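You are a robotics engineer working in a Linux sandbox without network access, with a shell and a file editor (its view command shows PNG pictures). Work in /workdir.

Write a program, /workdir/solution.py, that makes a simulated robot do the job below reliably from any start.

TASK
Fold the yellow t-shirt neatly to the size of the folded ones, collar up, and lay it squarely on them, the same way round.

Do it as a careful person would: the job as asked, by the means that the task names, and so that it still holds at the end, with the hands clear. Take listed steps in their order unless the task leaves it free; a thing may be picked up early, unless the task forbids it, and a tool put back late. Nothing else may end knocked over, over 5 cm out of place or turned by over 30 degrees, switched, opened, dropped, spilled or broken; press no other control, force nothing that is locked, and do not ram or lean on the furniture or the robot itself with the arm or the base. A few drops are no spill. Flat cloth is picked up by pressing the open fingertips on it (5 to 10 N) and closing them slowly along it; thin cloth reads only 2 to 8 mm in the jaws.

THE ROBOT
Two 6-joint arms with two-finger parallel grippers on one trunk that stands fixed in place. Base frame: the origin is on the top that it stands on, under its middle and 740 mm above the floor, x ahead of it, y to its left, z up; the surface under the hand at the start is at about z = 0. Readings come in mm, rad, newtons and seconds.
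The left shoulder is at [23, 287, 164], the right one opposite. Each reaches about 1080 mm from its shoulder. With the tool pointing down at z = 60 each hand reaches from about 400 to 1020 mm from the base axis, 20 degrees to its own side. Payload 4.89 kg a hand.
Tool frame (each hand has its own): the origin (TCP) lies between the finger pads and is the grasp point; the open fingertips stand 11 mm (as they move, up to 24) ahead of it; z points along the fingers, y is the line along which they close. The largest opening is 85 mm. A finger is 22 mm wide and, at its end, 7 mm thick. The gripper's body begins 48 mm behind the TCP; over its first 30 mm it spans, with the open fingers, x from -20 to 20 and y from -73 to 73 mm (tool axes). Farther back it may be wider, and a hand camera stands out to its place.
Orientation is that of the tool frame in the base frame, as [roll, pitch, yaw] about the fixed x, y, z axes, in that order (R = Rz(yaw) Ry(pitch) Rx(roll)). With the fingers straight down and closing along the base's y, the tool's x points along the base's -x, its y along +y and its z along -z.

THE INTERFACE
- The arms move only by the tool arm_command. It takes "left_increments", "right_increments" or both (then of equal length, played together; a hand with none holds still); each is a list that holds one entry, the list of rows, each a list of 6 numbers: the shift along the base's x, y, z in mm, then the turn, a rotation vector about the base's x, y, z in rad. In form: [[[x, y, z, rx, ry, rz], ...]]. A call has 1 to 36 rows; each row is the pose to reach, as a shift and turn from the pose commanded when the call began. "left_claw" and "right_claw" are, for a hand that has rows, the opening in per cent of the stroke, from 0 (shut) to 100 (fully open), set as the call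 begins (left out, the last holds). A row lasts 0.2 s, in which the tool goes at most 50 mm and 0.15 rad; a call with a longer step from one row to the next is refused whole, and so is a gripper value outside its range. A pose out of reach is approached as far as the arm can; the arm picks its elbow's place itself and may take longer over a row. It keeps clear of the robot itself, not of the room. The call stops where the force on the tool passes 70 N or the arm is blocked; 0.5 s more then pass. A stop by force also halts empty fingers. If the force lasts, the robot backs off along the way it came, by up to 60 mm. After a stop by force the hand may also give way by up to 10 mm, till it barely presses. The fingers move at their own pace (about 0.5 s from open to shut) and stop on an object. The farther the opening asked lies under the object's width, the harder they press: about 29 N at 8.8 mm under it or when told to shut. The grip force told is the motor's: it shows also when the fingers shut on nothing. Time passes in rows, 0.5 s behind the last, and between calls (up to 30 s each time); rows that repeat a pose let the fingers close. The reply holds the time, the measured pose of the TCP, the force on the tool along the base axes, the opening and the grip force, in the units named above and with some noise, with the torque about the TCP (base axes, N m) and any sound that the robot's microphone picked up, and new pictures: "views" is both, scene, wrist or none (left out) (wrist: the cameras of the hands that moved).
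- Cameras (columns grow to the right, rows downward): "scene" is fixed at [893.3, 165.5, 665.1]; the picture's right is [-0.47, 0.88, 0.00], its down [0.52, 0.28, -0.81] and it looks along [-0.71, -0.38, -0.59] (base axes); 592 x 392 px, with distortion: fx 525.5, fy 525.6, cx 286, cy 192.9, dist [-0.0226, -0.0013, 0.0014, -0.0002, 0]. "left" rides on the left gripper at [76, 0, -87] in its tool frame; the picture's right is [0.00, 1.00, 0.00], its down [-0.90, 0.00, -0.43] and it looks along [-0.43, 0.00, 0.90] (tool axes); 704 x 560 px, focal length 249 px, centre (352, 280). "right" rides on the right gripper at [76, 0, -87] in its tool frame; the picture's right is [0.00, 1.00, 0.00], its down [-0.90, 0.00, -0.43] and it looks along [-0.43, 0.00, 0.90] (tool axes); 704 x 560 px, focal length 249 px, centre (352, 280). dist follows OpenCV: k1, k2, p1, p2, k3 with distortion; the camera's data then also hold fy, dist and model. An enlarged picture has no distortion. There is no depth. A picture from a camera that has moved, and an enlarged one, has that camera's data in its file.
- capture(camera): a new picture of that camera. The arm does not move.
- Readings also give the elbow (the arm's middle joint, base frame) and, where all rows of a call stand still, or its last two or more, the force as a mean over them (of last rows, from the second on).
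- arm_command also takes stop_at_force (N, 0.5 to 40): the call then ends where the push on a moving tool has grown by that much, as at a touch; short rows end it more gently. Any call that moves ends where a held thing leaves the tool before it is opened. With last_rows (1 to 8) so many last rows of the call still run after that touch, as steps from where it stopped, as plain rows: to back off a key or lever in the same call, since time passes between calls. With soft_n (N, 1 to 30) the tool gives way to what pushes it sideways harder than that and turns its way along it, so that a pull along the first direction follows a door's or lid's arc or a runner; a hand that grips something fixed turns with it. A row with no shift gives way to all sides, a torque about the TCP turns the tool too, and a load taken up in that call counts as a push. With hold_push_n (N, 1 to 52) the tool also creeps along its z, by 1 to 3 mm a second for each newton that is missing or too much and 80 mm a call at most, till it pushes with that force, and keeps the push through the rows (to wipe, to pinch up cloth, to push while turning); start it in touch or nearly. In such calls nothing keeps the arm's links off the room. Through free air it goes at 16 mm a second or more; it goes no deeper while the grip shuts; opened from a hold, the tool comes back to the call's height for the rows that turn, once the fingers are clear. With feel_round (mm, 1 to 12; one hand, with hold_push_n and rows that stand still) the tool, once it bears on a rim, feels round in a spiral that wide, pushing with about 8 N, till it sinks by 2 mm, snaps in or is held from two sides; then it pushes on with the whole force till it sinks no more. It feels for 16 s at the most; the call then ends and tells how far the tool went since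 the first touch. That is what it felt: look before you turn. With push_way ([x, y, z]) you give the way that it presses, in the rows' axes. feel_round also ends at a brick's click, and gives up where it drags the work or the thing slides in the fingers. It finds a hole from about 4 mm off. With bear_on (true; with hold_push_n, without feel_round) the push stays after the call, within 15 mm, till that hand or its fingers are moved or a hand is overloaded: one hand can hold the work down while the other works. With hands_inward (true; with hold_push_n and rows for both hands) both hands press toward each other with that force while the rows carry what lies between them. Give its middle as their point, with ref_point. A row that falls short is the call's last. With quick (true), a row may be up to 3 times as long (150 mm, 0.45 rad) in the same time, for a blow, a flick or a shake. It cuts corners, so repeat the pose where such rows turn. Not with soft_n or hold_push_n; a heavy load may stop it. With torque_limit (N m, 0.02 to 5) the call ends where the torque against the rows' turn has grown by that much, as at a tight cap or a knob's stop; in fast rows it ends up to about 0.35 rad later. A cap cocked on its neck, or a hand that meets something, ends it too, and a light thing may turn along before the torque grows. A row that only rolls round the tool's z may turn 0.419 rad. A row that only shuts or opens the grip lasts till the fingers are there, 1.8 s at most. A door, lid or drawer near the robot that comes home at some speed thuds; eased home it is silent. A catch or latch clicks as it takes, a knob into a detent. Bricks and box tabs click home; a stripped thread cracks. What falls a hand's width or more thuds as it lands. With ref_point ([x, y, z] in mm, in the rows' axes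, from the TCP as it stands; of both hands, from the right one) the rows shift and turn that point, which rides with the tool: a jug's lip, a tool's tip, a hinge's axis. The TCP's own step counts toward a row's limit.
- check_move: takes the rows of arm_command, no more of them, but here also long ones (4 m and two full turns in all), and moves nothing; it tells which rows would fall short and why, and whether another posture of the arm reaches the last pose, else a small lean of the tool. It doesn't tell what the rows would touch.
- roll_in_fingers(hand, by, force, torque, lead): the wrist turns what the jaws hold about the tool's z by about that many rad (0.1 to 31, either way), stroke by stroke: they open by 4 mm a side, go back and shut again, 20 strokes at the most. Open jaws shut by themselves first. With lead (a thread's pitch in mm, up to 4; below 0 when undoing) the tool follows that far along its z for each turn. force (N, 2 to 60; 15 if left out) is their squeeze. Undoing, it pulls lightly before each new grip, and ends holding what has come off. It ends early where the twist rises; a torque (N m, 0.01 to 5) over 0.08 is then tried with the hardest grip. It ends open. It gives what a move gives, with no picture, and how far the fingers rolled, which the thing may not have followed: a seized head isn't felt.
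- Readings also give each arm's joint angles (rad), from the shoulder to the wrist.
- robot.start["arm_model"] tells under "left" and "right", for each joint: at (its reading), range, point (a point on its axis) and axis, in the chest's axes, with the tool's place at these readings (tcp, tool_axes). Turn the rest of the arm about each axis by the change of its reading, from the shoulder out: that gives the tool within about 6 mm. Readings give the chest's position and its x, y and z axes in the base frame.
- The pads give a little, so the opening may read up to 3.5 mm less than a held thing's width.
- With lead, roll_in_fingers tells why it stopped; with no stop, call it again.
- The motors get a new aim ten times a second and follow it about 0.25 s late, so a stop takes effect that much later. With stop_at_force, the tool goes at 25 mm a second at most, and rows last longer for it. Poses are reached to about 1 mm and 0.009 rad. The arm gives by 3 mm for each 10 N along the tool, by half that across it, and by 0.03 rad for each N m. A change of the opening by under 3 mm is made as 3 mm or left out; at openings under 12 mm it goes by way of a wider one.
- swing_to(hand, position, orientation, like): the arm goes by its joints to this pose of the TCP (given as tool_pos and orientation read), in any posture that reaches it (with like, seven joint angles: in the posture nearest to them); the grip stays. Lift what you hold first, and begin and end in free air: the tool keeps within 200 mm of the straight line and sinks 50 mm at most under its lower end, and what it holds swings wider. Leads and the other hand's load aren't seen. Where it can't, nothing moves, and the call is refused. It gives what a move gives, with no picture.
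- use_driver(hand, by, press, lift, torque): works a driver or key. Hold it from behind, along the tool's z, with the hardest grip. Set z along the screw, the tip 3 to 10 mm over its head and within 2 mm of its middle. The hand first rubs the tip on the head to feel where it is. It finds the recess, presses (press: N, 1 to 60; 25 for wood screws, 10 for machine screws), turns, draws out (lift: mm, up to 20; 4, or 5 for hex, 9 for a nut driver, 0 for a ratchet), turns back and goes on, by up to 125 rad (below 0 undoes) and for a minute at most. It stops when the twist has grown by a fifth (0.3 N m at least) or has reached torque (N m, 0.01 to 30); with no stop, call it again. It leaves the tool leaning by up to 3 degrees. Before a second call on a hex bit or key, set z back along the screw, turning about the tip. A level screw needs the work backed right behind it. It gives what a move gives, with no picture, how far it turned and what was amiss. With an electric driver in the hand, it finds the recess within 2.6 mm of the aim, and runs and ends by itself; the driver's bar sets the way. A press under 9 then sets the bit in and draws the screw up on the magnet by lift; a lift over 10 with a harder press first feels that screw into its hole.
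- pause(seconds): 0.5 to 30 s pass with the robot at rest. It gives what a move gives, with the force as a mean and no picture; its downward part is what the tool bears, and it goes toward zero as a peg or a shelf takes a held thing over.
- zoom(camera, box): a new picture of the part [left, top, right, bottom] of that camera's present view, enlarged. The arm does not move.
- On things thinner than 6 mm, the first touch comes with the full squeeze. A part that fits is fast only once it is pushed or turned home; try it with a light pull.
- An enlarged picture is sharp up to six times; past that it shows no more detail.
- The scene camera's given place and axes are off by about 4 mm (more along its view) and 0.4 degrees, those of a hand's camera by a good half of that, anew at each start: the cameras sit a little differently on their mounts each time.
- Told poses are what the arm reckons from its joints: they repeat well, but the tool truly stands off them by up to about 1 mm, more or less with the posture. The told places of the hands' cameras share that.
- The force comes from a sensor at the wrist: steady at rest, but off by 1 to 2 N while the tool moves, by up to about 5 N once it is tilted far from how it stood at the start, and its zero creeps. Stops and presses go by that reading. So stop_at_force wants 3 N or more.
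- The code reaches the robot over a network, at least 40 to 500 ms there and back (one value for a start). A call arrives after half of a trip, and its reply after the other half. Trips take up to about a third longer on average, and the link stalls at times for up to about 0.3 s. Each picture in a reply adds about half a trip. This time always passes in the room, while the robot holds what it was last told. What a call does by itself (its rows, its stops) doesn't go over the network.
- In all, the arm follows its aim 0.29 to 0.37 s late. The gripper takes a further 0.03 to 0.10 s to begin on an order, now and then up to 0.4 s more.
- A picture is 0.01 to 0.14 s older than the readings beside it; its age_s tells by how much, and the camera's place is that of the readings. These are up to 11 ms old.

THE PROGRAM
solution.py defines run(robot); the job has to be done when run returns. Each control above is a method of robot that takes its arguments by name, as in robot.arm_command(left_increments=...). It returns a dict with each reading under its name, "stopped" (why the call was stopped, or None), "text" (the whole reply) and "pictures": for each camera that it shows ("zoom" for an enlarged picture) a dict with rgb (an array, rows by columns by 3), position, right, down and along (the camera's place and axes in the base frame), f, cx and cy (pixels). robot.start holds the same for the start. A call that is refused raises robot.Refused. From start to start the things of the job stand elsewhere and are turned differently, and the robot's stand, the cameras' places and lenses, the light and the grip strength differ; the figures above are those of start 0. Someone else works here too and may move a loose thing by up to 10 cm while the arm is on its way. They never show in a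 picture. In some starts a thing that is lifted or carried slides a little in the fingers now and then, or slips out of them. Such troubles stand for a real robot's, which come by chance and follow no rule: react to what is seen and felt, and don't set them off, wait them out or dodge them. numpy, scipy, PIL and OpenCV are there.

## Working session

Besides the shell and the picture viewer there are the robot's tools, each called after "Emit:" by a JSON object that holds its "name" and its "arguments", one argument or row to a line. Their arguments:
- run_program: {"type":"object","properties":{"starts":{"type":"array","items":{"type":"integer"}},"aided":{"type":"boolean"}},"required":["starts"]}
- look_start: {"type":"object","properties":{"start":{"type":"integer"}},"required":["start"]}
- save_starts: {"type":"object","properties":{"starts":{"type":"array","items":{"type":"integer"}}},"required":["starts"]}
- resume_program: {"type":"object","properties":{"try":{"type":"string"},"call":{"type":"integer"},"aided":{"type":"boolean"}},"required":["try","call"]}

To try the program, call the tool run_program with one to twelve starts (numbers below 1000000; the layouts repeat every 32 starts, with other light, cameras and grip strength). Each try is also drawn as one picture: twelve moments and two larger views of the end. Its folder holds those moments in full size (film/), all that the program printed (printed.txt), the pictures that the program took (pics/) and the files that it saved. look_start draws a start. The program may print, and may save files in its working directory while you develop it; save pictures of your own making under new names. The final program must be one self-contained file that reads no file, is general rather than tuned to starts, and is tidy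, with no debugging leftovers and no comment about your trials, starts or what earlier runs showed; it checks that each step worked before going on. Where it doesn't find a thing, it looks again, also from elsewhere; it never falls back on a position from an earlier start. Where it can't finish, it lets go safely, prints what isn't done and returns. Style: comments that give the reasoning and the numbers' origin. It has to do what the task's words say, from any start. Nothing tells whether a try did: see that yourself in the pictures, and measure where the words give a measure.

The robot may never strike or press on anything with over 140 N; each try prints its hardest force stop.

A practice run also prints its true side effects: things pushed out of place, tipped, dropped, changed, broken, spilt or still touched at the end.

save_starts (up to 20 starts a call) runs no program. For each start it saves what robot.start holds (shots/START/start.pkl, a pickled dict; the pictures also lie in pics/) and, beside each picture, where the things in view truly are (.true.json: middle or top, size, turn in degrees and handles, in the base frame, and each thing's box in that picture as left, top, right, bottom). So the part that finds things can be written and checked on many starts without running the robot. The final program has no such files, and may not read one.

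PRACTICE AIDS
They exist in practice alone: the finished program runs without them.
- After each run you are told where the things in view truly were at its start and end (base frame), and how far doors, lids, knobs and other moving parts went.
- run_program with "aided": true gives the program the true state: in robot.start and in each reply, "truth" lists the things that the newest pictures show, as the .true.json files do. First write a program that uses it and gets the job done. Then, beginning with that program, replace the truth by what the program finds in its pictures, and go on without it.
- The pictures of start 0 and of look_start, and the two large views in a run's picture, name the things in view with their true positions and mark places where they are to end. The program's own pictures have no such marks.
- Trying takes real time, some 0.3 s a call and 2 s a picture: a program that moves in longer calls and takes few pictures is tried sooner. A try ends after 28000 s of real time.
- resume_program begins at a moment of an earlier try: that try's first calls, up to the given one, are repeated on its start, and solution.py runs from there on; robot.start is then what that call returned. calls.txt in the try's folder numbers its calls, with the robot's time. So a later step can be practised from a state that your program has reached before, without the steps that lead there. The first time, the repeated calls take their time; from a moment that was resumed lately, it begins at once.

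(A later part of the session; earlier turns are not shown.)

```bash
cd /workdir; cat src/p0_head.py src/p1_arm.py
```

```text
"""Fold the yellow t-shirt and lay it on the pile of folded ones."""
import copy
import heapq
import itertools

import cv2
import numpy as np
from scipy import ndimage
from scipy.spatial.transform import Rotation, Slerp

HANDS = ("left", "right")
UP = np.array([0.0, 0.0, 1.0])


class Trouble(Exception):
    """A step did not work; the shirt has to be put down and looked at afresh."""


def other_than(hand):
    return HANDS[1 - HANDS.index(hand)]


def unit(v):
    v = np.asarray(v, float)
    return v / max(np.linalg.norm(v), 1e-9)


def heading(v):
    return np.arctan2(v[1], v[0])


def direction(angle):
    return np.array([np.cos(angle), np.sin(angle)])


def across(v):
    """The plane vector turned a quarter turn to the left."""
    return np.array([-v[1], v[0]])


def wrap(angle, period=2 * np.pi):
    return (angle + period / 2) % period - period / 2


def cheapest(trials, patience=25):
    """Each trial yields ever more exact costs, the last with a result, or else gives up. Only the
    one that looks cheapest so far is worked on, since exact costs take long to find."""
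    queue = [(-np.inf, number, None) for number in range(len(trials))]
    while queue and patience:
        _, number, result = heapq.heappop(queue)
        if result is not None:
            return result
        cost, result = next(trials[number], (None, None))
        if cost is None:
            patience -= 1
        elif cost < np.inf:
            heapq.heappush(queue, (cost, number, result))
    return None


def at(xy, z):
    return np.array([xy[0], xy[1], z], float)


# ---------------------------------------------------------------- the arms

# Shut fingertips stand 24 mm ahead of the TCP. Every place in this program is that of the
# fingertips, so that the tool can lean without moving the cloth that it holds.
TIP = 24.0
FINGERS_DOWN = np.diag([-1.0, 1.0, -1.0])
# Link lengths and sideways offsets in mm, read off arm_model.
UPPER_ARM, FOREARM, WRIST_LINK, TOOL_LINK = 425.0, 392.0, 100.0, 242.0
SHOULDER_OFFSET, ELBOW_OFFSET, WRIST_OFFSET = 138.0, 7.0, 134.0
# The robot's own mast as balls (x, y, z, radius): foot, bracket, and the pole that leans back.
MAST = np.array([[0, 0, 20, 55], [58, 0, 105, 35], [0, 0, 105, 42], [-60, 0, 105, 42]]
                + [[-0.215 * (z - 110), 0, z, 34] for z in range(150, 800, 45)], float)
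CLEARANCE = 12.0  # kept between a link and anything else, on top of the rounded-up radii
LEAST_GAP = 5.0  # what will do in a tight spot
OWN_MARGIN = 28.0  # the robot itself stops a hand so far short of its own shoulder
LEANS = np.array([[0.0, 0.0]] + [np.radians(size) * direction(turn)
                                 for size in (8, 16, 24, 32, 40, 50, 62)
                                 for turn in np.arange(12) * np.pi / 6])


def tool_axes(yaw, leans):
    """Tool frames for fingers down, turned by yaw and then leant by level rotation vectors."""
    leans = np.atleast_2d(leans)
    lean = Rotation.from_rotvec(np.c_[leans, np.zeros(len(leans))])
    return (lean * Rotation.from_rotvec(yaw * UP)).as_matrix() @ FINGERS_DOWN


class Arm:
    """The links of one arm as a chain of balls, for any number of tool poses at once."""

    # Link, the places of its balls along it, and their radius (housings rounded up).
    LINKS = (("base", (0, 0.5), 70), ("shoulder", (0, 0.5, 1), 63),
             ("upper", (0.15, 0.3, 0.45, 0.6, 0.75, 0.9), 52), ("elbow", (0, 0.5, 1), 62),
             ("fore", (0.15, 0.3, 0.45, 0.6, 0.75, 0.9), 46), ("wrist1", (0, 0.5, 1), 46),
             ("wrist2", (0, 0.5), 46), ("tool", (0, 0.33, 0.67, 1), 44),
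             ("camera", (1,), 28), ("jaws", (0, 1), 30), ("fingers", (0, 1), 20))
    NAMES = np.array([name for name, places, _ in LINKS for _ in places])
    RADII = np.array([radius for _, places, radius in LINKS for _ in places], float)
    ROOT = np.isin(NAMES, ("base", "shoulder", "upper"))
    HAND = np.isin(NAMES, ("tool", "camera", "jaws", "fingers"))
    # The robot keeps the other arm farther from the large links than from the small ones.
    GUARDED = RADII + np.select([HAND, NAMES == "wrist2", np.isin(NAMES, ("fore", "wrist1"))], [-2, 1, 13], 26)

    def __init__(self, hand, start):
        self.mirror = 1.0 if hand == "right" else -1.0
        self.base = np.array(start["arm_model"][hand]["point"][0]) + start["chest position"]

    def balls(self, tip, axes, yaw=None):
        """Ball centres for each pose, and how far (mm) the pose is inside the arm's range.
        The yaw, where it is given, tells which way round the last joint got there."""
        z = axes[:, :, 2]
        tcp = tip - TIP * z
        wrist3 = tcp - TOOL_LINK * z
        out = wrist3 - self.base
        radius = np.hypot(out[:, 0], out[:, 1])
        swing = np.arctan2(out[:, 1], out[:, 0]) - self.mirror * np.arcsin(
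            WRIST_OFFSET / np.maximum(radius, WRIST_OFFSET))
        ahead = np.stack([np.cos(swing), np.sin(swing), 0 * swing], 1)
        inward = self.mirror * np.cross(UP, ahead)
        link = self.mirror * np.cross(z, inward)
        link /= np.maximum(np.linalg.norm(link, axis=1, keepdims=True), 1e-6)
        wrist2 = wrist3 - WRIST_LINK * link
        wrist1 = wrist2 - (WRIST_OFFSET - ELBOW_OFFSET) * inward
        far, high = ((wrist1 - self.base) * ahead).sum(1), wrist1[:, 2] - self.base[2]
        span = np.maximum(np.hypot(far, high), 1.0)
        rise = np.arctan2(high, far) + np.arccos(np.clip(
            (UPPER_ARM ** 2 + span ** 2 - FOREARM ** 2) / (2 * UPPER_ARM * span), -1, 1))
        elbow = self.base + UPPER_ARM * (np.cos(rise)[:, None] * ahead + np.sin(rise)[:, None] * UP)
        base = np.broadcast_to(self.base, tcp.shape)
        jaw, finger = 42 * axes[:, :, 1], 14 * axes[:, :, 1]
        ends = {"base": (base - 130 * UP, base), "shoulder": (base, base + 150 * inward),
                "upper": (base + SHOULDER_OFFSET * inward, elbow + SHOULDER_OFFSET * inward),
                "elbow": (elbow + 150 * inward, elbow), "fore": (elbow, wrist1),
                "wrist1": (wrist1 - 15 * inward, wrist2), "wrist2": (wrist2 - 15 * link, wrist3),
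                "tool": (wrist3 - 15 * z, tcp - 100 * z),
                "camera": (tcp, tcp + 76 * axes[:, :, 0] - 92 * z),
                "jaws": (tcp - 55 * z - jaw, tcp - 55 * z + jaw),
                "fingers": (tcp - finger, tcp + finger)}
        centres = np.stack([ends[name][0] + place * (ends[name][1] - ends[name][0])
                            for name, places, _ in self.LINKS for place in places], 1)
        # The last joint turns 175 degrees either way from where the camera faces the wrist.
        twist = np.arctan2((axes[:, :, 1] * link).sum(1), -(axes[:, :, 0] * link).sum(1))
        if yaw is not None:
            twist = swing - yaw + wrap(twist - swing + yaw)
        room = np.min([UPPER_ARM + FOREARM + LEAST_GAP - 1 - span, span - 130, radius - WRIST_OFFSET - 25,
                       300 * (np.radians(170) - np.abs(twist))], 0)
        return centres, room

    def clearance(self, tip, axes, yaw, walls, others):
        """Least gap (mm) of each pose to the walls, the table, the mast, itself and the other arm."""
        centres, room = self.balls(tip, axes, yaw)
        moving = centres[:, self.NAMES != "base"]
        radii = self.RADII[self.NAMES != "base", None]
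        gaps = [room, (moving[:, :, :2] - radii - walls[0]).min((1, 2)),
                (walls[1] - radii - moving[:, :, :2]).min((1, 2))]
        raised = ~np.isin(self.NAMES, ("base", "fingers"))
        gaps.append((centres[:, raised, 2] - self.RADII[raised]).min(1))
        gaps.append(ball_gap(centres, self.RADII, MAST[None, :, :3], MAST[:, 3]))
        if others is not None:
            gaps.append(ball_gap(centres, self.GUARDED, others, self.GUARDED))
        for outer, inner, keep in ((self.HAND | (self.NAMES == "wrist2"), self.ROOT, OWN_MARGIN),
                                   (self.HAND, self.NAMES == "fore", 0)):
            gaps.append(ball_gap(centres[:, outer], self.RADII[outer],
                                 centres[:, inner], self.RADII[inner]) - keep)
        return np.min(gaps, 0)


def ball_gap(a, radii_a, b, radii_b):
    """Least gap between two sets of balls, for each pose."""
    squares = (a * a).sum(2)[:, :, None] + (b * b).sum(2)[:, None] - 2 * a @ b.transpose(0, 2, 1)
    return (np.sqrt(np.maximum(squares, 0)) - radii_a[:, None] - radii_b).min((1, 2))


class Pose:
    """Where the fingertips are to be. Unless a lean is given, the planner picks the one nearest to
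    the wish that clears the room; "level" keeps both fingertips at one height, as a pinch needs."""

    def __init__(self, tip, yaw, lean=None, wish=(0.0, 0.0)):
        self.tip, self.yaw, self.lean = np.asarray(tip, float), float(yaw), lean
        self.wish = np.asarray(wish, float)

    def leans(self):
        if self.lean is None:
            return np.r_[[self.wish], LEANS]
        if isinstance(self.lean, str):
            return self.wish + np.radians(np.arange(-40, 41, 4))[:, None] * across(direction(self.yaw))
        return np.atleast_2d(self.lean)

    def leaning(self, lean):
        """The pose with its lean settled. The corner of a leaning fingertip stands lower."""
        lift = 9 * np.sin(np.linalg.norm(lean)) if isinstance(self.lean, str) else 0
        return Pose(self.tip + lift * UP, self.yaw, lean, self.wish)

    def axes(self):
        return tool_axes(self.yaw, self.lean)[0]


def parked(hand):
    """Ahead of the hand's own shoulder, high enough to be out of the other hand's way."""
    return Pose((450, 340 if hand == "left" else -340, 330), 0)


def between(a, b, k, together):
    """The poses a share k of the way from a to b. Hands that carry something together swing
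    round each other as they turn."""
    tips = {hand: a[hand].tip + k * (b[hand].tip - a[hand].tip) for hand in a}
    if together and len(a) == 2:
        turn = (b["left"].yaw - a["left"].yaw) * UP
        first, last = (ends["left"].tip - ends["right"].tip for ends in (a, b))
        half = (Rotation.from_rotvec(k * turn).apply((1 - k) * first)
                + Rotation.from_rotvec((k - 1) * turn).apply(k * last)) / 2
        middle = (tips["left"] + tips["right"]) / 2
        tips = {"left": middle + half, "right": middle - half}
    return {hand: Pose(tips[hand], a[hand].yaw + k * (b[hand].yaw - a[hand].yaw),
                       wish=a[hand].wish + k * (b[hand].wish - a[hand].wish)) for hand in a}


def resampled(way, counts, ramp=1):
    """Tips, tool frames and yaws along a way, with each leg cut into so many even steps. The pace
    rises and falls over `ramp` steps."""
    steps = np.convolve(np.pad(np.arange(sum(counts) + 1), ramp - 1, "edge"), np.ones(ramp) / ramp, "valid")
    marks = np.interp(steps, np.r_[0, np.cumsum(counts)], range(len(way)))
    values = np.array([np.r_[pose.tip, pose.yaw] for pose in way])
    values = np.stack([np.interp(marks, range(len(way)), column) for column in values.T], 1)
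    turns = Slerp(range(len(way)), Rotation.from_matrix([pose.axes() for pose in way]))
    return values[:, :3], turns(marks).as_matrix(), values[:, 3]


def legs(way):
    """The shift and the turn from each pose of a way to the next."""
    frames = Rotation.from_matrix([pose.axes() for pose in way])
    return (np.linalg.norm(np.diff([pose.tip for pose in way], axis=0), axis=1),
            (frames[1:] * frames[:-1].inv()).magnitude())


def rows_through(tips, axes):
    """The rows of a call that leads from the first of these poses through the others."""
    tcps = tips - TIP * axes[:, :, 2]
    return np.c_[tcps[1:] - tcps[0], Rotation.from_matrix(axes[1:] @ axes[0].T).as_rotvec()]


def crossed(ways):
    """Whether the left hand ever gets more than 25 degrees round to the right of the right one."""
    return len(ways) == 2 and any(unit(a.tip - b.tip)[1] < -0.42
                                  for a, b in zip(ways["left"], ways["right"]))


class Plan:
    """Ways with their leans chosen and points put between, and the least gap (mm) along them."""

    def __init__(self, ways, given, gap):
        self.ways, self.given, self.gap = ways, given, gap
        strain = max(np.linalg.norm(p.lean - p.wish) for way in ways.values() for p in way[1:])
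        self.cost = strain + 0.1 * max(CLEARANCE + 4 - gap, 0)

    def part(self, first, last=None):
        """The stretch that leads to the given points number `first` to `last`, counted from 0."""
        begin, end = self.given[first], self.given[-1 if last is None else last + 1]
        return {hand: way[begin + 1:end + 1] for hand, way in self.ways.items()}

    def points(self, first, last):
        """The given points alone."""
        return {hand: [way[i] for i in self.given[first + 1:last + 2]] for hand, way in self.ways.items()}


class Planner:
    """Chooses the tool's lean along a way so that no link meets a wall or the other arm."""

    def __init__(self, start, walls):
        self.arms = {hand: Arm(hand, start) for hand in HANDS}
        self.walls, self.known = walls, {}

    def balls(self, hand, pose):
        return self.arms[hand].balls(pose.tip[None], pose.axes()[None])[0]

    def gaps(self, hand, pose, others=None):
        leans = pose.leans()
        tips = np.tile(pose.tip, (len(leans), 1))
        return self.arms[hand].clearance(tips, tool_axes(pose.yaw, leans), pose.yaw, self.walls, others)

    def _lean_along(self, hand, poses, others):
        """Dynamic programming over the way: little lean, changing slowly, always clear."""
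        total, last, back, gaps = None, None, [], []
        for pose, balls in zip(poses, others):
            leans = pose.leans()
            gaps.append(self.gaps(hand, pose, balls))
            cost = np.linalg.norm(leans - pose.wish, axis=1)
            cost += 0.3 * np.maximum(CLEARANCE + 6 - gaps[-1], 0)
            if total is None:
                total = cost
            else:
                step = total + 8 * (((leans - pose.wish)[:, None] - last) ** 2).sum(2)
                back.append(step.argmin(1))
                total = cost + step.min(1)
            last = leans - pose.wish
        picks = [int(total.argmin())]
        for table in reversed(back):
            picks.insert(0, int(table[picks[0]]))
        chosen = [p.leaning(p.leans()[i]) for p, i in zip(poses, picks)]
        return chosen, [g[i] for g, i in zip(gaps, picks)]

    def _postures(self, hand, pose):
        """The easiest postures for a pose rounded to 16 mm and 15 degrees: costs and balls."""
        cell, turn = np.round(pose.tip / 16), round(pose.yaw / (np.pi / 12)) % 12
        key = (hand, *cell, turn, pose.lean is None)
            leans = Pose(pose.tip, turn * np.pi / 12, pose.lean).leans()
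            axes = np.concatenate([tool_axes(t * np.pi / 12, leans) for t in (turn, turn + 12)])
            tips = np.tile(16 * cell, (len(axes), 1))
            gaps = self.arms[hand].clearance(tips, axes, None, self.walls, None)
            costs = np.tile(np.linalg.norm(leans, axis=1), 2) + 0.05 * np.maximum(20 - gaps, 0)
            best = np.argsort(costs)[:24]
            self.known[key] = costs[best], self.arms[hand].balls(tips[best], axes[best])[0]

    def awkwardness(self, options, limit):
        """A quick guess at the cost of the best of these two-handed ways, about the lean in rad
        that it needs, for sifting many places. Anything past the limit counts as the limit."""
        for ways in options:
            worst = 0.0
            for left, right in zip(ways["left"][::-1], ways["right"][::-1]):
                costs, balls = self._postures("right", right)
                least = limit
                for cost, own in zip(*self._postures("left", left)):
                    if max(cost, costs[0], worst) >= least:
                        break
                    gaps = ball_gap(balls, Arm.GUARDED, own[None], Arm.GUARDED)
                    least = min(least, (np.maximum(cost, costs) + 0.05 * np.maximum(20 - gaps, 0)).min())
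                worst = max(worst, least)
                if worst >= limit:
                    break
            limit = worst
        return limit

    def best_plan(self, options, together=()):
        """The easiest of these ways, with each gripper either way round; None if none is clear.
        The hands begin at the first poses, and one that has no way stays parked."""
        tries = []
        for ways in options:
            turned = {hand: self._either_way(hand, way) for hand, way in ways.items()}
            for picks in itertools.product(*turned.values()):
                tries.append((sum(guess for guess, _ in picks), dict(zip(ways, (w for _, w in picks)))))
        best = None
        for _, ways in sorted(tries, key=lambda entry: entry[0])[:6]:
            plan = self.plan({h: ways[h][:1] + ways[h] if h in ways else [parked(h).leaning(np.zeros(2))]
                              for h in HANDS}, together)
            if plan.gap >= LEAST_GAP and (best is None or plan.cost < best.cost):
                best = plan
            if best and best.cost < 0.45:
                break
        return best

    def _either_way(self, hand, way):
        """The way with the gripper turned by each half turn that its last joint allows."""
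        middle, found = (-0.5 if hand == "left" else 0.5), []
        for turn in np.pi * np.arange(-3, 4):
            twist = max(abs(p.yaw + turn - middle) for p in way)
            if twist < 3.3:
                poses = [Pose(p.tip, p.yaw + turn, p.lean, p.wish) for p in way]
                gap = min(self.gaps(hand, p).max() for p in poses)
                if gap >= LEAST_GAP:
                    found.append((twist + 0.1 * max(20 - gap, 0), poses))
        return found

    def plan(self, ways, together=(), fineness=1):
        """ways: for each hand a list of poses, all of one length, or one pose for a hand at rest.
        together: the numbers of the points to which both hands carry something."""
        moving = [hand for hand in ways if len(ways[hand]) > 1]
        dense, given = {hand: [ways[hand][0]] for hand in moving}, [0]
        for i in range(len(ways[moving[0]]) - 1):
            a, b = ({hand: ways[hand][i + step] for hand in moving} for step in (0, 1))
            # Steps short enough not to jump an obstacle, or the gap in the last joint's range.
            count = int(np.ceil(max(max(fineness * np.linalg.norm(b[h].tip - a[h].tip) / 95,
                                        fineness * abs(b[h].yaw - a[h].yaw) / 0.36, 1) for h in moving)))
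            for poses in [between(a, b, k / count, i in together) for k in range(1, count)] + [b]:
                for hand in moving:
                    dense[hand].append(poses[hand])
            given.append(given[-1] + count)
        resting = {hand: self.balls(hand, ways[hand][0]) for hand in ways if hand not in moving}
        plan = self._settle(dense, given, resting, moving)
        if len(moving) > 1 and plan.gap < CLEARANCE:
            plan = min(plan, self._settle(dense, given, resting, moving[::-1]), key=lambda p: p.cost)
        if fineness == 1 and -12 < plan.gap < LEAST_GAP + 3:
            plan = min(plan, self.plan(ways, together, 2.5), key=lambda p: p.cost)
        return plan

    def _settle(self, dense, given, resting, order):
        """With two hands on the move, each gives way to the other in turn."""
        balls = {hand: [resting.get(hand)] * (given[-1] + 1) for hand in HANDS}
        chosen, gaps = dict.fromkeys(dense), {}
        for turn, hand in enumerate(order * len(order)):
            chosen[hand], gaps[hand] = self._lean_along(hand, dense[hand], balls[other_than(hand)])
            balls[hand] = [self.balls(hand, pose) for pose in chosen[hand]]
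            if turn == 1 and min(min(g) for g in gaps.values()) >= CLEARANCE + 6:
                break
        # The verdict takes in the poses halfway between, where a quick change of lean may cut a corner.
        tracks = {hand: resampled(way, [2] * given[-1]) for hand, way in chosen.items()}
        balls = {**resting, **{hand: self.arms[hand].balls(*track)[0] for hand, track in tracks.items()}}
        gaps = np.min([self.arms[hand].clearance(*track, self.walls, balls[other_than(hand)])
                       for hand, track in tracks.items()], 0)
        # A way may begin in a tight spot, as long as it gets no tighter and soon leaves it.
        gaps[1:5] += max(CLEARANCE - gaps[0], 0)
        return Plan(chosen, given, gaps[1:].min())


class Hands:
    """Moves the arms along planned ways and keeps the newest readings."""

    def __init__(self, robot, walls):
        self.robot, self.reply = robot, robot.start
        self.planner = Planner(robot.start, walls)

    def pose(self, hand):
        axes = Rotation.from_euler("xyz", self.reply[hand + "_orientation"]).as_matrix()
        z = axes[:, 2]
        pivot = np.cross(-UP, z)
        lean = unit(pivot) * np.arctan2(np.linalg.norm(pivot), -z[2])
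        y = Rotation.from_rotvec(-lean).apply(axes[:, 1])
        # The first and the last joint tell how many whole turns belong to the yaw.
        joints = self.reply[hand + "_joint angles"]
        rough = self.planner.arms[hand].mirror * (joints[0] - joints[-1])
        yaw = rough + wrap(heading(y) - np.pi / 2 - rough)
        return Pose(self.reply[hand + "_tool_pos"] + TIP * z, yaw, lean[:2], lean[:2])

    def holds(self, hand):
        """Shut on nothing the jaws read 0.0 mm, on cloth 0.8 to 9 mm."""
        return 0.3 < self.reply[hand + "_opening"] < 16

    def plan(self, ways):
        return self.planner.plan({h: [self.pose(h)] + list(ways.get(h, [])) for h in HANDS})

    def command(self, rows, opening=None, **options):
        for hand in rows:
            options[hand + "_increments"] = [np.asarray(rows[hand]).tolist()]
            if opening is not None:
                options[hand + "_claw"] = min(opening / 0.85, 100.0)
        try:
            self.reply = self.robot.arm_command(**options)
        except self.robot.Refused as why:
            # A call may be broken off halfway, so the arms' places have to be read again.
            self.reply = self.robot.pause(seconds=0.5)
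            return str(why)
        return self.reply["stopped"]

    def move(self, ways, step=48.0, ramp=1, opening=None, **options):
        """Follow the ways at `step` mm a row. Returns why the robot stopped short, or None."""
        plan = self.plan(ways)
        if plan.gap < 0:
            plan = self.plan({hand: [Pose(p.tip, p.yaw, None, p.wish) for p in way]
                              for hand, way in ways.items()})
        if plan.gap < 0:
            raise Trouble("the arms have no room for a move")
        counts = 1
        for way in plan.ways.values():
            shifts, turns = legs(way)
            counts = np.max(np.broadcast_arrays(counts, shifts / step, turns / 0.14,
                                                (shifts + TIP * turns) / 49), 0)
        tracks = {hand: resampled(way, np.ceil(counts).astype(int), ramp) for hand, way in plan.ways.items()}
        for first in range(0, int(np.ceil(counts).sum()) + ramp - 1, 36):
            rows, ends = {}, {}
            for hand, track in tracks.items():
                tips, axes, _ = (values[first:first + 37] for values in track)
                rows[hand], ends[hand] = rows_through(tips, axes), tips[-1]
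            stopped = self.command(rows, opening, **options)
            if stopped or any(np.linalg.norm(self.pose(hand).tip - tip) > 20 for hand, tip in ends.items()):
                return stopped or "an arm fell short"
        return None

    def swing(self, ways):
        """Go through poses in one quick row each, for a move whose timing matters."""
        ways = {hand: [self.pose(hand)] + way for hand, way in ways.items()}
        counts = np.ceil(np.max([legs(way)[1] for way in ways.values()], 0) / 0.44 + 1e-6).astype(int)
        return self.command({hand: rows_through(*resampled(way, counts)[:2]) for hand, way in ways.items()},
                            quick=True)

    def route(self, goals):
        """The plan that takes both hands up from the table and to poses: at once if there is room,
        or else one after the other by way of their own sides."""
        now = {hand: self.pose(hand) for hand in HANDS}
        routes = []
        for rise in (110, 50):
            ups = {hand: Pose(at(p.tip, max(p.tip[2], min(p.tip[2] + rise, 200))), p.yaw)
                   for hand, p in now.items()}
            outs = {hand: Pose((max(p.tip[0], 340), *p.tip[1:]), p.yaw) for hand, p in ups.items()}
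            routes.append({hand: [ups[hand], goals[hand]] for hand in HANDS})
            routes.append({hand: [ups[hand], outs[hand], goals[hand]] for hand in HANDS})
            for first, second in (HANDS, HANDS[::-1]):
                leave = {hand: [outs[hand], Pose(parked(hand).tip, now[hand].yaw)] for hand in HANDS}
                routes.append({first: [ups[first], *leave[first], *[parked(first)] * 2, goals[first]],
                               second: [ups[second]] * 3 + leave[second] + [goals[second]]})
        best = None
        for ways in routes:
            plan = self.plan(ways)
            if best is None or (plan.gap < LEAST_GAP, plan.cost) < (best.gap < LEAST_GAP, best.cost):
                best = plan
            if best.gap >= CLEARANCE and best.cost < 1:
                break
        return best

    def back_off(self, hand):
        """Shift a hand, as it stands, up and toward where its arm has the most room."""
        now, other = self.pose(hand), other_than(hand)
        others = self.planner.balls(other, self.pose(other))
        shifts = [45 * unit((x, y, 1)) for x in (-1, 0, 1) for y in (-1, 0, 1)]
        gaps = [self.planner.gaps(hand, Pose(now.tip + shift, now.yaw, now.lean), others)[0] for shift in shifts]
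        for i in np.argsort(gaps)[::-1]:
            if gaps[i] < 0 or np.linalg.norm(self.pose(hand).tip - now.tip) > 20:
                return
            self.command({hand: [np.r_[now.tip + shifts[i] - self.pose(hand).tip, 0, 0, 0]]})

    def travel(self, goals):
        """Take both empty hands to poses. In a tight spot the robot's own guard may bar a way that
        the planner thinks clear; from a little farther off there is another."""
        if all(np.linalg.norm(self.pose(hand).tip - goals[hand].tip) < 5 for hand in HANDS):
            return
        for _ in range(4):
            plan = self.route(goals)
            stopped = self.move(plan.part(0), opening=40) if plan.gap >= 0 else "the arms have no room"
            if not stopped:
                return
            if "force" in stopped:
                break
            for hand in HANDS:
                self.back_off(hand)
        raise Trouble(f"a move went wrong: {stopped}")

    def stay(self, hands, rows=1, opening=None, **options):
        return self.command({hand: np.zeros((rows, 6)) for hand in hands}, opening, **options)
```

```bash
cd /workdir; sed -n 1,360p src/p4_job.py
```

```text
# ---------------------------------------------------------------- handling the cloth

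AWKWARD = 1.15  # the most that Planner.awkwardness may be for a move to be worth planning
TURNS = np.radians(np.arange(0, 360, 15))
HEAPED = 80000.0  # a shirt that covers fewer mm2 than this, of 133 000, shows no usable outline
CLEAN_NECK = 2.8  # mm by which the outline of a collar that lies out may differ from the pattern
LENGTH = 425.0  # from the neck points to the hem, once the shirt has hung from its shoulders
SHOULDER = 150.0  # from the middle to the sleeve seams
# How far inside the pile's width each side is folded, at the sleeve and at the hem. The folds
# loosen by about that much while the package hangs from the hands.
SIDE_INSETS = {1: (10, 21), -1: (14, 18)}
END_INSET = 12.0  # the same for the fold across
TOLERANCE = 23.0  # the 25 mm that the task allows, less what a measurement may be off


def lean_to(way, degrees):
    """The lean that tips the gripper's body toward a way, so that the fingers trail."""
    return np.radians(degrees) * across(unit(way))


class Grip:
    """A place to pinch, the heading along which the fingers close, and the cloth's top there."""

    def __init__(self, xy, closing, top=6.0, floor=0.0, tilt=(0.0, 0.0), twist=0.0):
        self.xy, self.top, self.floor, self.tilt = np.asarray(xy), top, floor, tilt
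        self.yaw, self.twist = closing + twist - np.pi / 2, twist

    def approach(self):
        return [Pose(at(self.xy, self.floor + self.top + 70), self.yaw, wish=self.tilt),
                Pose(at(self.xy, self.floor + self.top + 10), self.yaw, "level", self.tilt),
                Pose(at(self.xy, self.floor + 3), self.yaw, "level", self.tilt)]


class Station:
    """A place for two hands that hold cloth between them: at v in a frame, either side of its axis."""

    def __init__(self, frame, v, z, span, wish=(0.0, 0.0)):
        self.frame, self.v, self.z, self.span, self.wish = frame, v, z, span, wish

    def bearing(self, side):
        """The heading from the right hand to the left one, if that is on this side of the frame."""
        return wrap(heading(side * self.frame.side) - np.pi / 2)

    def poses(self, side, yaws):
        """yaws: those of the hands when the line between them runs along y."""
        return {hand: Pose(at(self.frame.place((sign * self.span / 2, self.v)), self.z),
                           yaws[hand] + self.bearing(side), wish=self.wish)
                for hand, sign in zip(HANDS, (side, -side))}


def frame_of(grips):
    """The frame midway between two grips, the first of which is on its positive side."""
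    return Frame((grips[0].xy + grips[1].xy) / 2, heading(grips[0].xy - grips[1].xy) - np.pi / 2)


def carrying(grips, stations, first=0):
    """The ways that take two grips through stations, for each way of sharing them between the hands."""
    for side in (1, -1):
        held = dict(zip(HANDS, grips[::side]))
        bearing = Station(frame_of(grips), 0, 0, 0).bearing(side)
        yaws = {hand: grip.yaw - grip.twist - bearing for hand, grip in held.items()}
        poses = [station.poses(side, yaws) for station in stations]
        ways = {hand: held[hand].approach()[first:] + [pair[hand] for pair in poses] for hand in HANDS}
        if not crossed(ways):
            yield ways


def sharing(tracks):
    """Each way of giving one or two tracks to the hands."""
    options = (dict(zip(hands, tracks)) for hands in itertools.permutations(HANDS, len(tracks)))
    return [ways for ways in options if not crossed(ways)]


def folding(grip, target, height, lean):
    """The track that turns a flap over. Its arch is lower than a half circle, so that the flap
    stays slack and does not lift the cloth under it."""
    way = target - grip.xy
    return grip.approach() + [
        Pose(at(grip.xy + way * (1 - np.cos(turn)) / 2,
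                3 + (height - 3) * turn / np.pi + 0.38 * np.linalg.norm(way) * np.sin(turn)),
             grip.yaw, wish=lean_to(way, lean * turn / np.pi))
        for turn in np.radians([30, 60, 90, 120, 150, 180])]


def laying(frame, v, span, hang, drag):
    """Stations that lay a hanging cloth out with its held edge at v. Going down at 45 degrees pays
    it out as fast as it lands. The drag that pulls out the last wrinkles is over at a height of
    75 mm, before a part that droops ahead of the hands reaches the table and could be run over."""
    places = [(hang + drag + 20, hang + 35), (hang / 2 + drag, hang / 2 + 20), (20, 75), (0, 10)]
    return [Station(frame, v + ahead, z, span) for ahead, z in places]


class Job:
    def __init__(self, robot):
        self.room = Room(robot.start)
        self.hands = Hands(robot, self.room.walls)
        self.planner = self.hands.planner
        self.eyes = Eyes(self.hands, self.room)
        self.spot = None  # where the shirt is thought to be
        self.goals = []  # (guessed cost, frame) of the places where it may be folded
        self.fold_costs = {}
        self.slide = 0  # how far the pile has to be slid out for both hands to reach it
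        self.home = None  # where it stood, once it has been slid
        self.misses = 0  # pinches in a row that came up empty; the next one goes farther in

    def find_pile(self):
        """Its widest outline is halfway up the top shirt."""
        pile = self.room.pile
        self.room.pile = Pile(self.eyes.look(pile and pile.centre, teal, PILE_TOP - 10))

    def slid(self):
        pile = self.room.pile
        return 0 if self.home is None else (pile.centre - self.home) @ pile.frame.down

    def find_shirt(self, height=4):
        shape = self.eyes.look(self.spot, yellow, height)
        self.spot = (shape.outline.min(0) + shape.outline.max(0)) / 2
        return shape

    # ---- single moves

    def follow(self, ways, **options):
        """A move that has to run to its end, with the cloth still in every hand that had it."""
        holding = [hand for hand in ways if self.hands.holds(hand)]
        stopped = self.hands.move(ways, **options)
        if stopped or not all(map(self.hands.holds, holding)):
            raise Trouble(f"a move went wrong: {stopped or 'the cloth slipped out'}")

    def carry_on(self, ways, **options):
        """A move that goes on if the cloth slips out of a hand: what the other one holds is best
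        laid down as planned, and the next picture shows what is left to do."""
        while True:
            holding = sum(map(self.hands.holds, ways))
            stopped = self.hands.move(ways, **options)
            if not stopped:
                return
            self.hands.stay(ways, 2)
            if sum(map(self.hands.holds, ways)) == holding:
                raise Trouble(f"a move went wrong: {stopped}")
            hand, way = next(iter(ways.items()))
            passed = np.argmin([np.linalg.norm(pose.tip - self.hands.pose(hand).tip) for pose in way])
            ways = {hand: way[min(passed + 1, len(way) - 1):] for hand, way in ways.items()}

    def pinch(self, plan, opening, thick=False):
        """Press the open fingertips on the cloth and shut them. Returns whether all hands hold it."""
        hands = list(plan.ways)
        self.hands.travel({hand: plan.ways[hand][1] if hand in hands else parked(hand) for hand in HANDS})
        self.follow(plan.part(1, 1), opening=opening)
        self.hands.move(plan.part(2, 2), step=6, **({"stop_at_force": 5} if thick else {}))
        if thick:
            self.hands.stay(hands, 3, hold_push_n=8)
        self.hands.stay(hands, opening=0, hold_push_n=7)
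        self.misses = 0 if all(map(self.hands.holds, hands)) else self.misses + 1
        if self.misses:
            self.hands.stay(hands, opening=opening)
        return not self.misses

    def let_go(self, hands, opening=26, sweep=None):
        """Open, and brush the ridge that the pinch made over in the direction of sweep."""
        self.hands.stay(hands, opening=opening)
        if sweep is not None:
            poses = {hand: self.hands.pose(hand) for hand in hands}
            ways = {hand: [Pose(p.tip + at(30 * unit(sweep), 6), p.yaw, wish=p.lean)]
                    for hand, p in poses.items()}
            from_pile = min(self.room.pile.distance(way[0].tip[:2]) for way in ways.values())
            if from_pile > opening and self.hands.plan(ways).gap >= LEAST_GAP:
                self.hands.move(ways, step=15)

    def stretch(self, span):
        """Draw the hands apart until the cloth is taut, at most to span. Returns their distance."""
        left, right = (self.hands.pose(hand) for hand in HANDS)
        middle, half = (left.tip + right.tip) / 2, span / 2 * unit(left.tip - right.tip)
        self.hands.move({"left": [Pose(middle + half, left.yaw, wish=left.lean)],
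                         "right": [Pose(middle - half, right.yaw, wish=right.lean)]},
                        step=6, stop_at_force=3)
        return np.linalg.norm(self.hands.pose("left").tip - self.hands.pose("right").tip)

    def put_down(self):
        """After a mishap: trail whatever is still held down onto free table and let it go."""
        holding = [hand for hand in HANDS if self.hands.holds(hand)]
        try:
            if holding:
                poses = {hand: self.hands.pose(hand) for hand in holding}
                self.spot = self.goals[0][1].place((0, 200))
                shift = self.spot - np.mean([pose.tip[:2] for pose in poses.values()], 0)
                for hand in set(HANDS) - set(holding):
                    self.hands.move({hand: [parked(hand)]}, opening=40)
                self.hands.move({hand: [Pose(at(p.tip[:2] + shift / 2, max(p.tip[2], 150)), p.yaw),
                                        Pose(at(p.tip[:2] + shift, 60), p.yaw)]
                                 for hand, p in poses.items()})
        except Trouble:
            pass
        self.hands.stay(HANDS, opening=40)

    def withdraw(self):
        """Take hands that are still near the table up and away."""
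        if min(self.hands.pose(hand).tip[2] for hand in HANDS) < 250:
            self.hands.travel({hand: parked(hand) for hand in HANDS})

    # ---- spreading the shirt out

    def folds_in(self, frame):
        """The options for each of the three folds, with the shirt lying face down in this frame."""
        sides = [[self.side_track(frame, side, uv) for uv in ((side * 190, 130), (side * 140, LENGTH - 18))]
                 for side in (1, -1)]
        return [self.halving_tracks(frame, [(60, LENGTH - 12), (-60, LENGTH - 12)])] + sides

    def carry_from(self, frame, slide):
        """The plan for taking a package to the pile, were the shirt folded in this frame."""
        pile = self.room.pile.moved(slide)
        length = pile.length - END_INSET
        return self.carrying_plan(Frame(frame.place((0, length)), frame.angle), length, pile.width - 50, pile)

    def fold_cost(self, frame):
        """How hard it is for the arms to finish the job from there; infinite if they cannot."""
        if frame not in self.fold_costs:
            costs = []
            for tracks in self.folds_in(frame) + [None]:
                plan = (self.planner.best_plan(sharing(tracks)) if tracks
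                        else self.carry_from(frame, self.slide - self.slid()))
                costs.append(plan.cost if plan else np.inf)
                if not plan:
                    break
            self.fold_costs[frame] = (max(costs) + np.mean(costs)) / 2
        return self.fold_costs[frame]

    def can_finish(self, frame):
        return (all(self.planner.best_plan(sharing(tracks)) for tracks in self.folds_in(frame))
                and any(self.carry_from(frame, slide) for slide in self.room.slides()))

    def choose_goals(self):
        """Places for the folds, each with a guess at its cost."""
        goals = []
        for frame in self.room.places(np.clip(PATTERN * (1, LENGTH / 405), (-215, 0), (215, LENGTH)), TURNS, overlap=15):
            guess = 0
            for tracks in self.folds_in(frame):
                if guess < AWKWARD:
                    guess = max(guess, self.planner.awkwardness(sharing([t[2::6] for t in tracks]), AWKWARD))
            if guess < AWKWARD:
                goals.append((guess, frame))
        if not goals:
            raise Trouble("there is no room to fold the shirt")
        goals.sort(key=lambda goal: goal[0])
        # Two hands can turn what they carry by little more than a quarter turn.
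        facing = self.room.pile.frame.angle + np.pi
        goals = [goal for goal in goals if abs(wrap(goal[1].angle - facing)) < np.radians(115)]
        for self.slide in self.room.slides():
            if any(self.carry_from(frame, self.slide) for _, frame in goals[:4]):
                self.goals = goals
                return
        raise Trouble("the pile is out of reach")

    def lay_out(self, grips, choices, v, span, hang, drag, for_folding=False):
        """Lift the shirt by two grips, stretch it and lay it out in the cheapest frame within reach.
        choices: (cost, frame) pairs. Returns the frame, or None if none is within reach."""
        start, width = frame_of(grips), np.linalg.norm(grips[0].xy - grips[1].xy)

        def trial(cost, frame):
            stations = laying(frame, v, span, hang, drag)
            sheet = frame.place([(u, stations[0].v) for u in range(-150, 151, 30)])
            near_post = 0.01 * max(30 - self.room.from_posts(sheet).min(), 0)
            yield cost + near_post, None
            guess = self.planner.awkwardness(carrying(grips, [stations[0], stations[-1]], first=2), AWKWARD)
            yield cost + near_post + guess if guess < AWKWARD else np.inf, None
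            # Full plans come out dearer than guesses, by some 0.3 each.
            if for_folding:
                cost = self.fold_cost(frame) - 0.3
                yield cost + near_post + guess, None
            stations[:0] = [Station(start, 0, max(grip.floor for grip in grips) + 130, width),
                            Station(frame, stations[0].v, stations[0].z, width)]
            plan = self.planner.best_plan(carrying(grips, stations), together=[4])
            if plan:
                yield cost + near_post + plan.cost - 0.3, (plan, frame)

        plan, frame = cheapest([trial(*choice) for choice in choices]) or (None, None)
        plan and note("lay", cost=plan.cost, fold=self.fold_costs.get(frame), angle=np.degrees(frame.angle), at=frame.origin)
        if plan and self.pinch(plan, 30, thick=any(grip.floor for grip in grips)):
            self.carry_on(plan.part(3, 4))
            slack = span - (self.stretch(span + 8) - 8)
            ways = plan.part(6)
            for left, right in zip(ways["left"], ways["right"]):
                inward = slack / 2 * unit(right.tip - left.tip)
                left.tip, right.tip = left.tip + inward, right.tip - inward
            self.carry_on(ways, step=40)
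            self.let_go(HANDS)
            self.spot = frame.place((0, v + hang / 2))
            if for_folding:
                self.fold_costs[frame] += 0.5
        return frame

    def lay_by_ends(self, shape):
        """Tips that lie far apart and low are mostly corners of the shirt rather than folds, and
        hanging from them it falls open. It is laid out along the table, away from the pile."""
        tips = shape.tips()
        heights = self.eyes.heights(shape) if shape.area < HEAPED else np.zeros(len(shape.points))
        high = [heights[np.linalg.norm(shape.points - tip, axis=1) < 65].mean() for tip in tips]
        high += 50 * (self.room.from_posts(tips) < 35)  # beside the robot's feet a hand gets boxed in
        pairs = sorted(itertools.combinations(range(len(tips)), 2), key=lambda pair: (
            6 * (high[pair[0]] + high[pair[1]]) - np.linalg.norm(tips[pair[0]] - tips[pair[1]])))
        note("tips", tips=tips, high=np.array(high), pair=pairs[0])
        towards_pile = np.pi / 2 * np.sign(self.room.pile.centre[1])
        outline = np.array([[-205, 0], [205, 0], [205, 80], [110, 320], [-110, 320], [-205, 80]])
        choices = [(0.6 * abs(wrap(frame.angle - towards_pile)), frame)
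                   for frame in self.room.places(outline, TURNS, overlap=10)]
        for pair in pairs[:4]:
            ends = tips[list(pair)]
            # The bulk of the shirt is to trail, so that the side that was up stays up.
            if across(ends[0] - ends[1]) @ (shape.centre - ends[0]) > 0:
                ends = ends[::-1]
            spots = [end + (15 + 5 * self.misses) * unit(shape.centre - end) for end in ends]
            # The fingers close along the line between the ends, unless something is in the way.
            options = []
            for twists in itertools.product(np.radians([0, -35, 35, -70, 70]), repeat=2):
                grips = [Grip(xy, heading(ends[0] - ends[1]), 30, PILE_TOP * (self.room.pile.distance(xy) < 5), twist=twist)
                         for xy, twist in zip(spots, twists)]
                cost = self.planner.awkwardness(sharing([grip.approach()[2:] for grip in grips]), AWKWARD)
                if cost < AWKWARD:
                    options.append((cost + np.abs(twists).sum(), grips))
            span = max(420, np.linalg.norm(ends[0] - ends[1]) + 10)
            for _, grips in sorted(options, key=lambda option: option[0])[:4]:
                if self.lay_out(grips, choices, 0, span, 345, 10):
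                    return True
        return False

    def lay_by_one(self, shape, points):
        """Hanging from a single point of its edge, a shirt that is still folded falls open. The
        first of these points that a hand can reach is taken."""
        goal = self.goals[0][1]
        for point, twist in itertools.product(points, np.radians([90, 0, 45, -45])):
            spot, inward = shape.nearest(point)
            floor = PILE_TOP * (self.room.pile.distance(spot + 12 * inward) < 5)
            grip = Grip(spot + 12 * inward, heading(inward) + twist, 30, floor)
            places = [at(grip.xy, floor + 220)] + [at(goal.place((0, station.v)), station.z)
                                                   for station in laying(goal, 0, 0, LENGTH + 20, 20)]
            plan = self.planner.best_plan(sharing([grip.approach() + [Pose(p, grip.yaw) for p in places]]))
            if plan and self.pinch(plan, 26, thick=floor > 0):
                self.carry_on(plan.part(3), step=40)
                self.let_go(list(plan.ways))
                self.spot = goal.place((0, LENGTH / 2))
                return
        raise Trouble("the shirt lies out of the arms' reach")

    def lay_by_shoulders(self, shape, frame, turn_over):
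        """Hanging from its shoulders the shirt straightens out. It goes to a place for folding, or
        else is turned toward one as far as the arms can. Returns its new frame, or None."""
        grips, v = [], np.interp(SHOULDER, *HALF_PATTERN[:7].T)
        # The face that leads on the way down ends underneath, so swapped hands turn the shirt over.
        for side in (-1, 1) if turn_over else (1, -1):
            spot, inward = shape.nearest(frame.place((side * SHOULDER, v)))
            grips.append(Grip(spot + (13 + 5 * self.misses) * inward, heading(across(inward))))
        move = v, 2 * SHOULDER + 10, LENGTH - v - 25, 30
        laid = self.lay_out(grips, self.goals, *move, for_folding=True)
        if laid:
            return laid
        now, wanted = frame_of(grips).angle, self.goals[0][1].angle
        angles = [a for a in TURNS if turn_over or abs(wrap(a - wanted)) < abs(wrap(now - wanted))]
        outline = np.clip(PATTERN, (-180, 0), (180, 330))
        return self.lay_out(grips, [(abs(wrap(place.angle - wanted)), place)
                                    for place in self.room.places(outline, angles, overlap=10)], *move)
```

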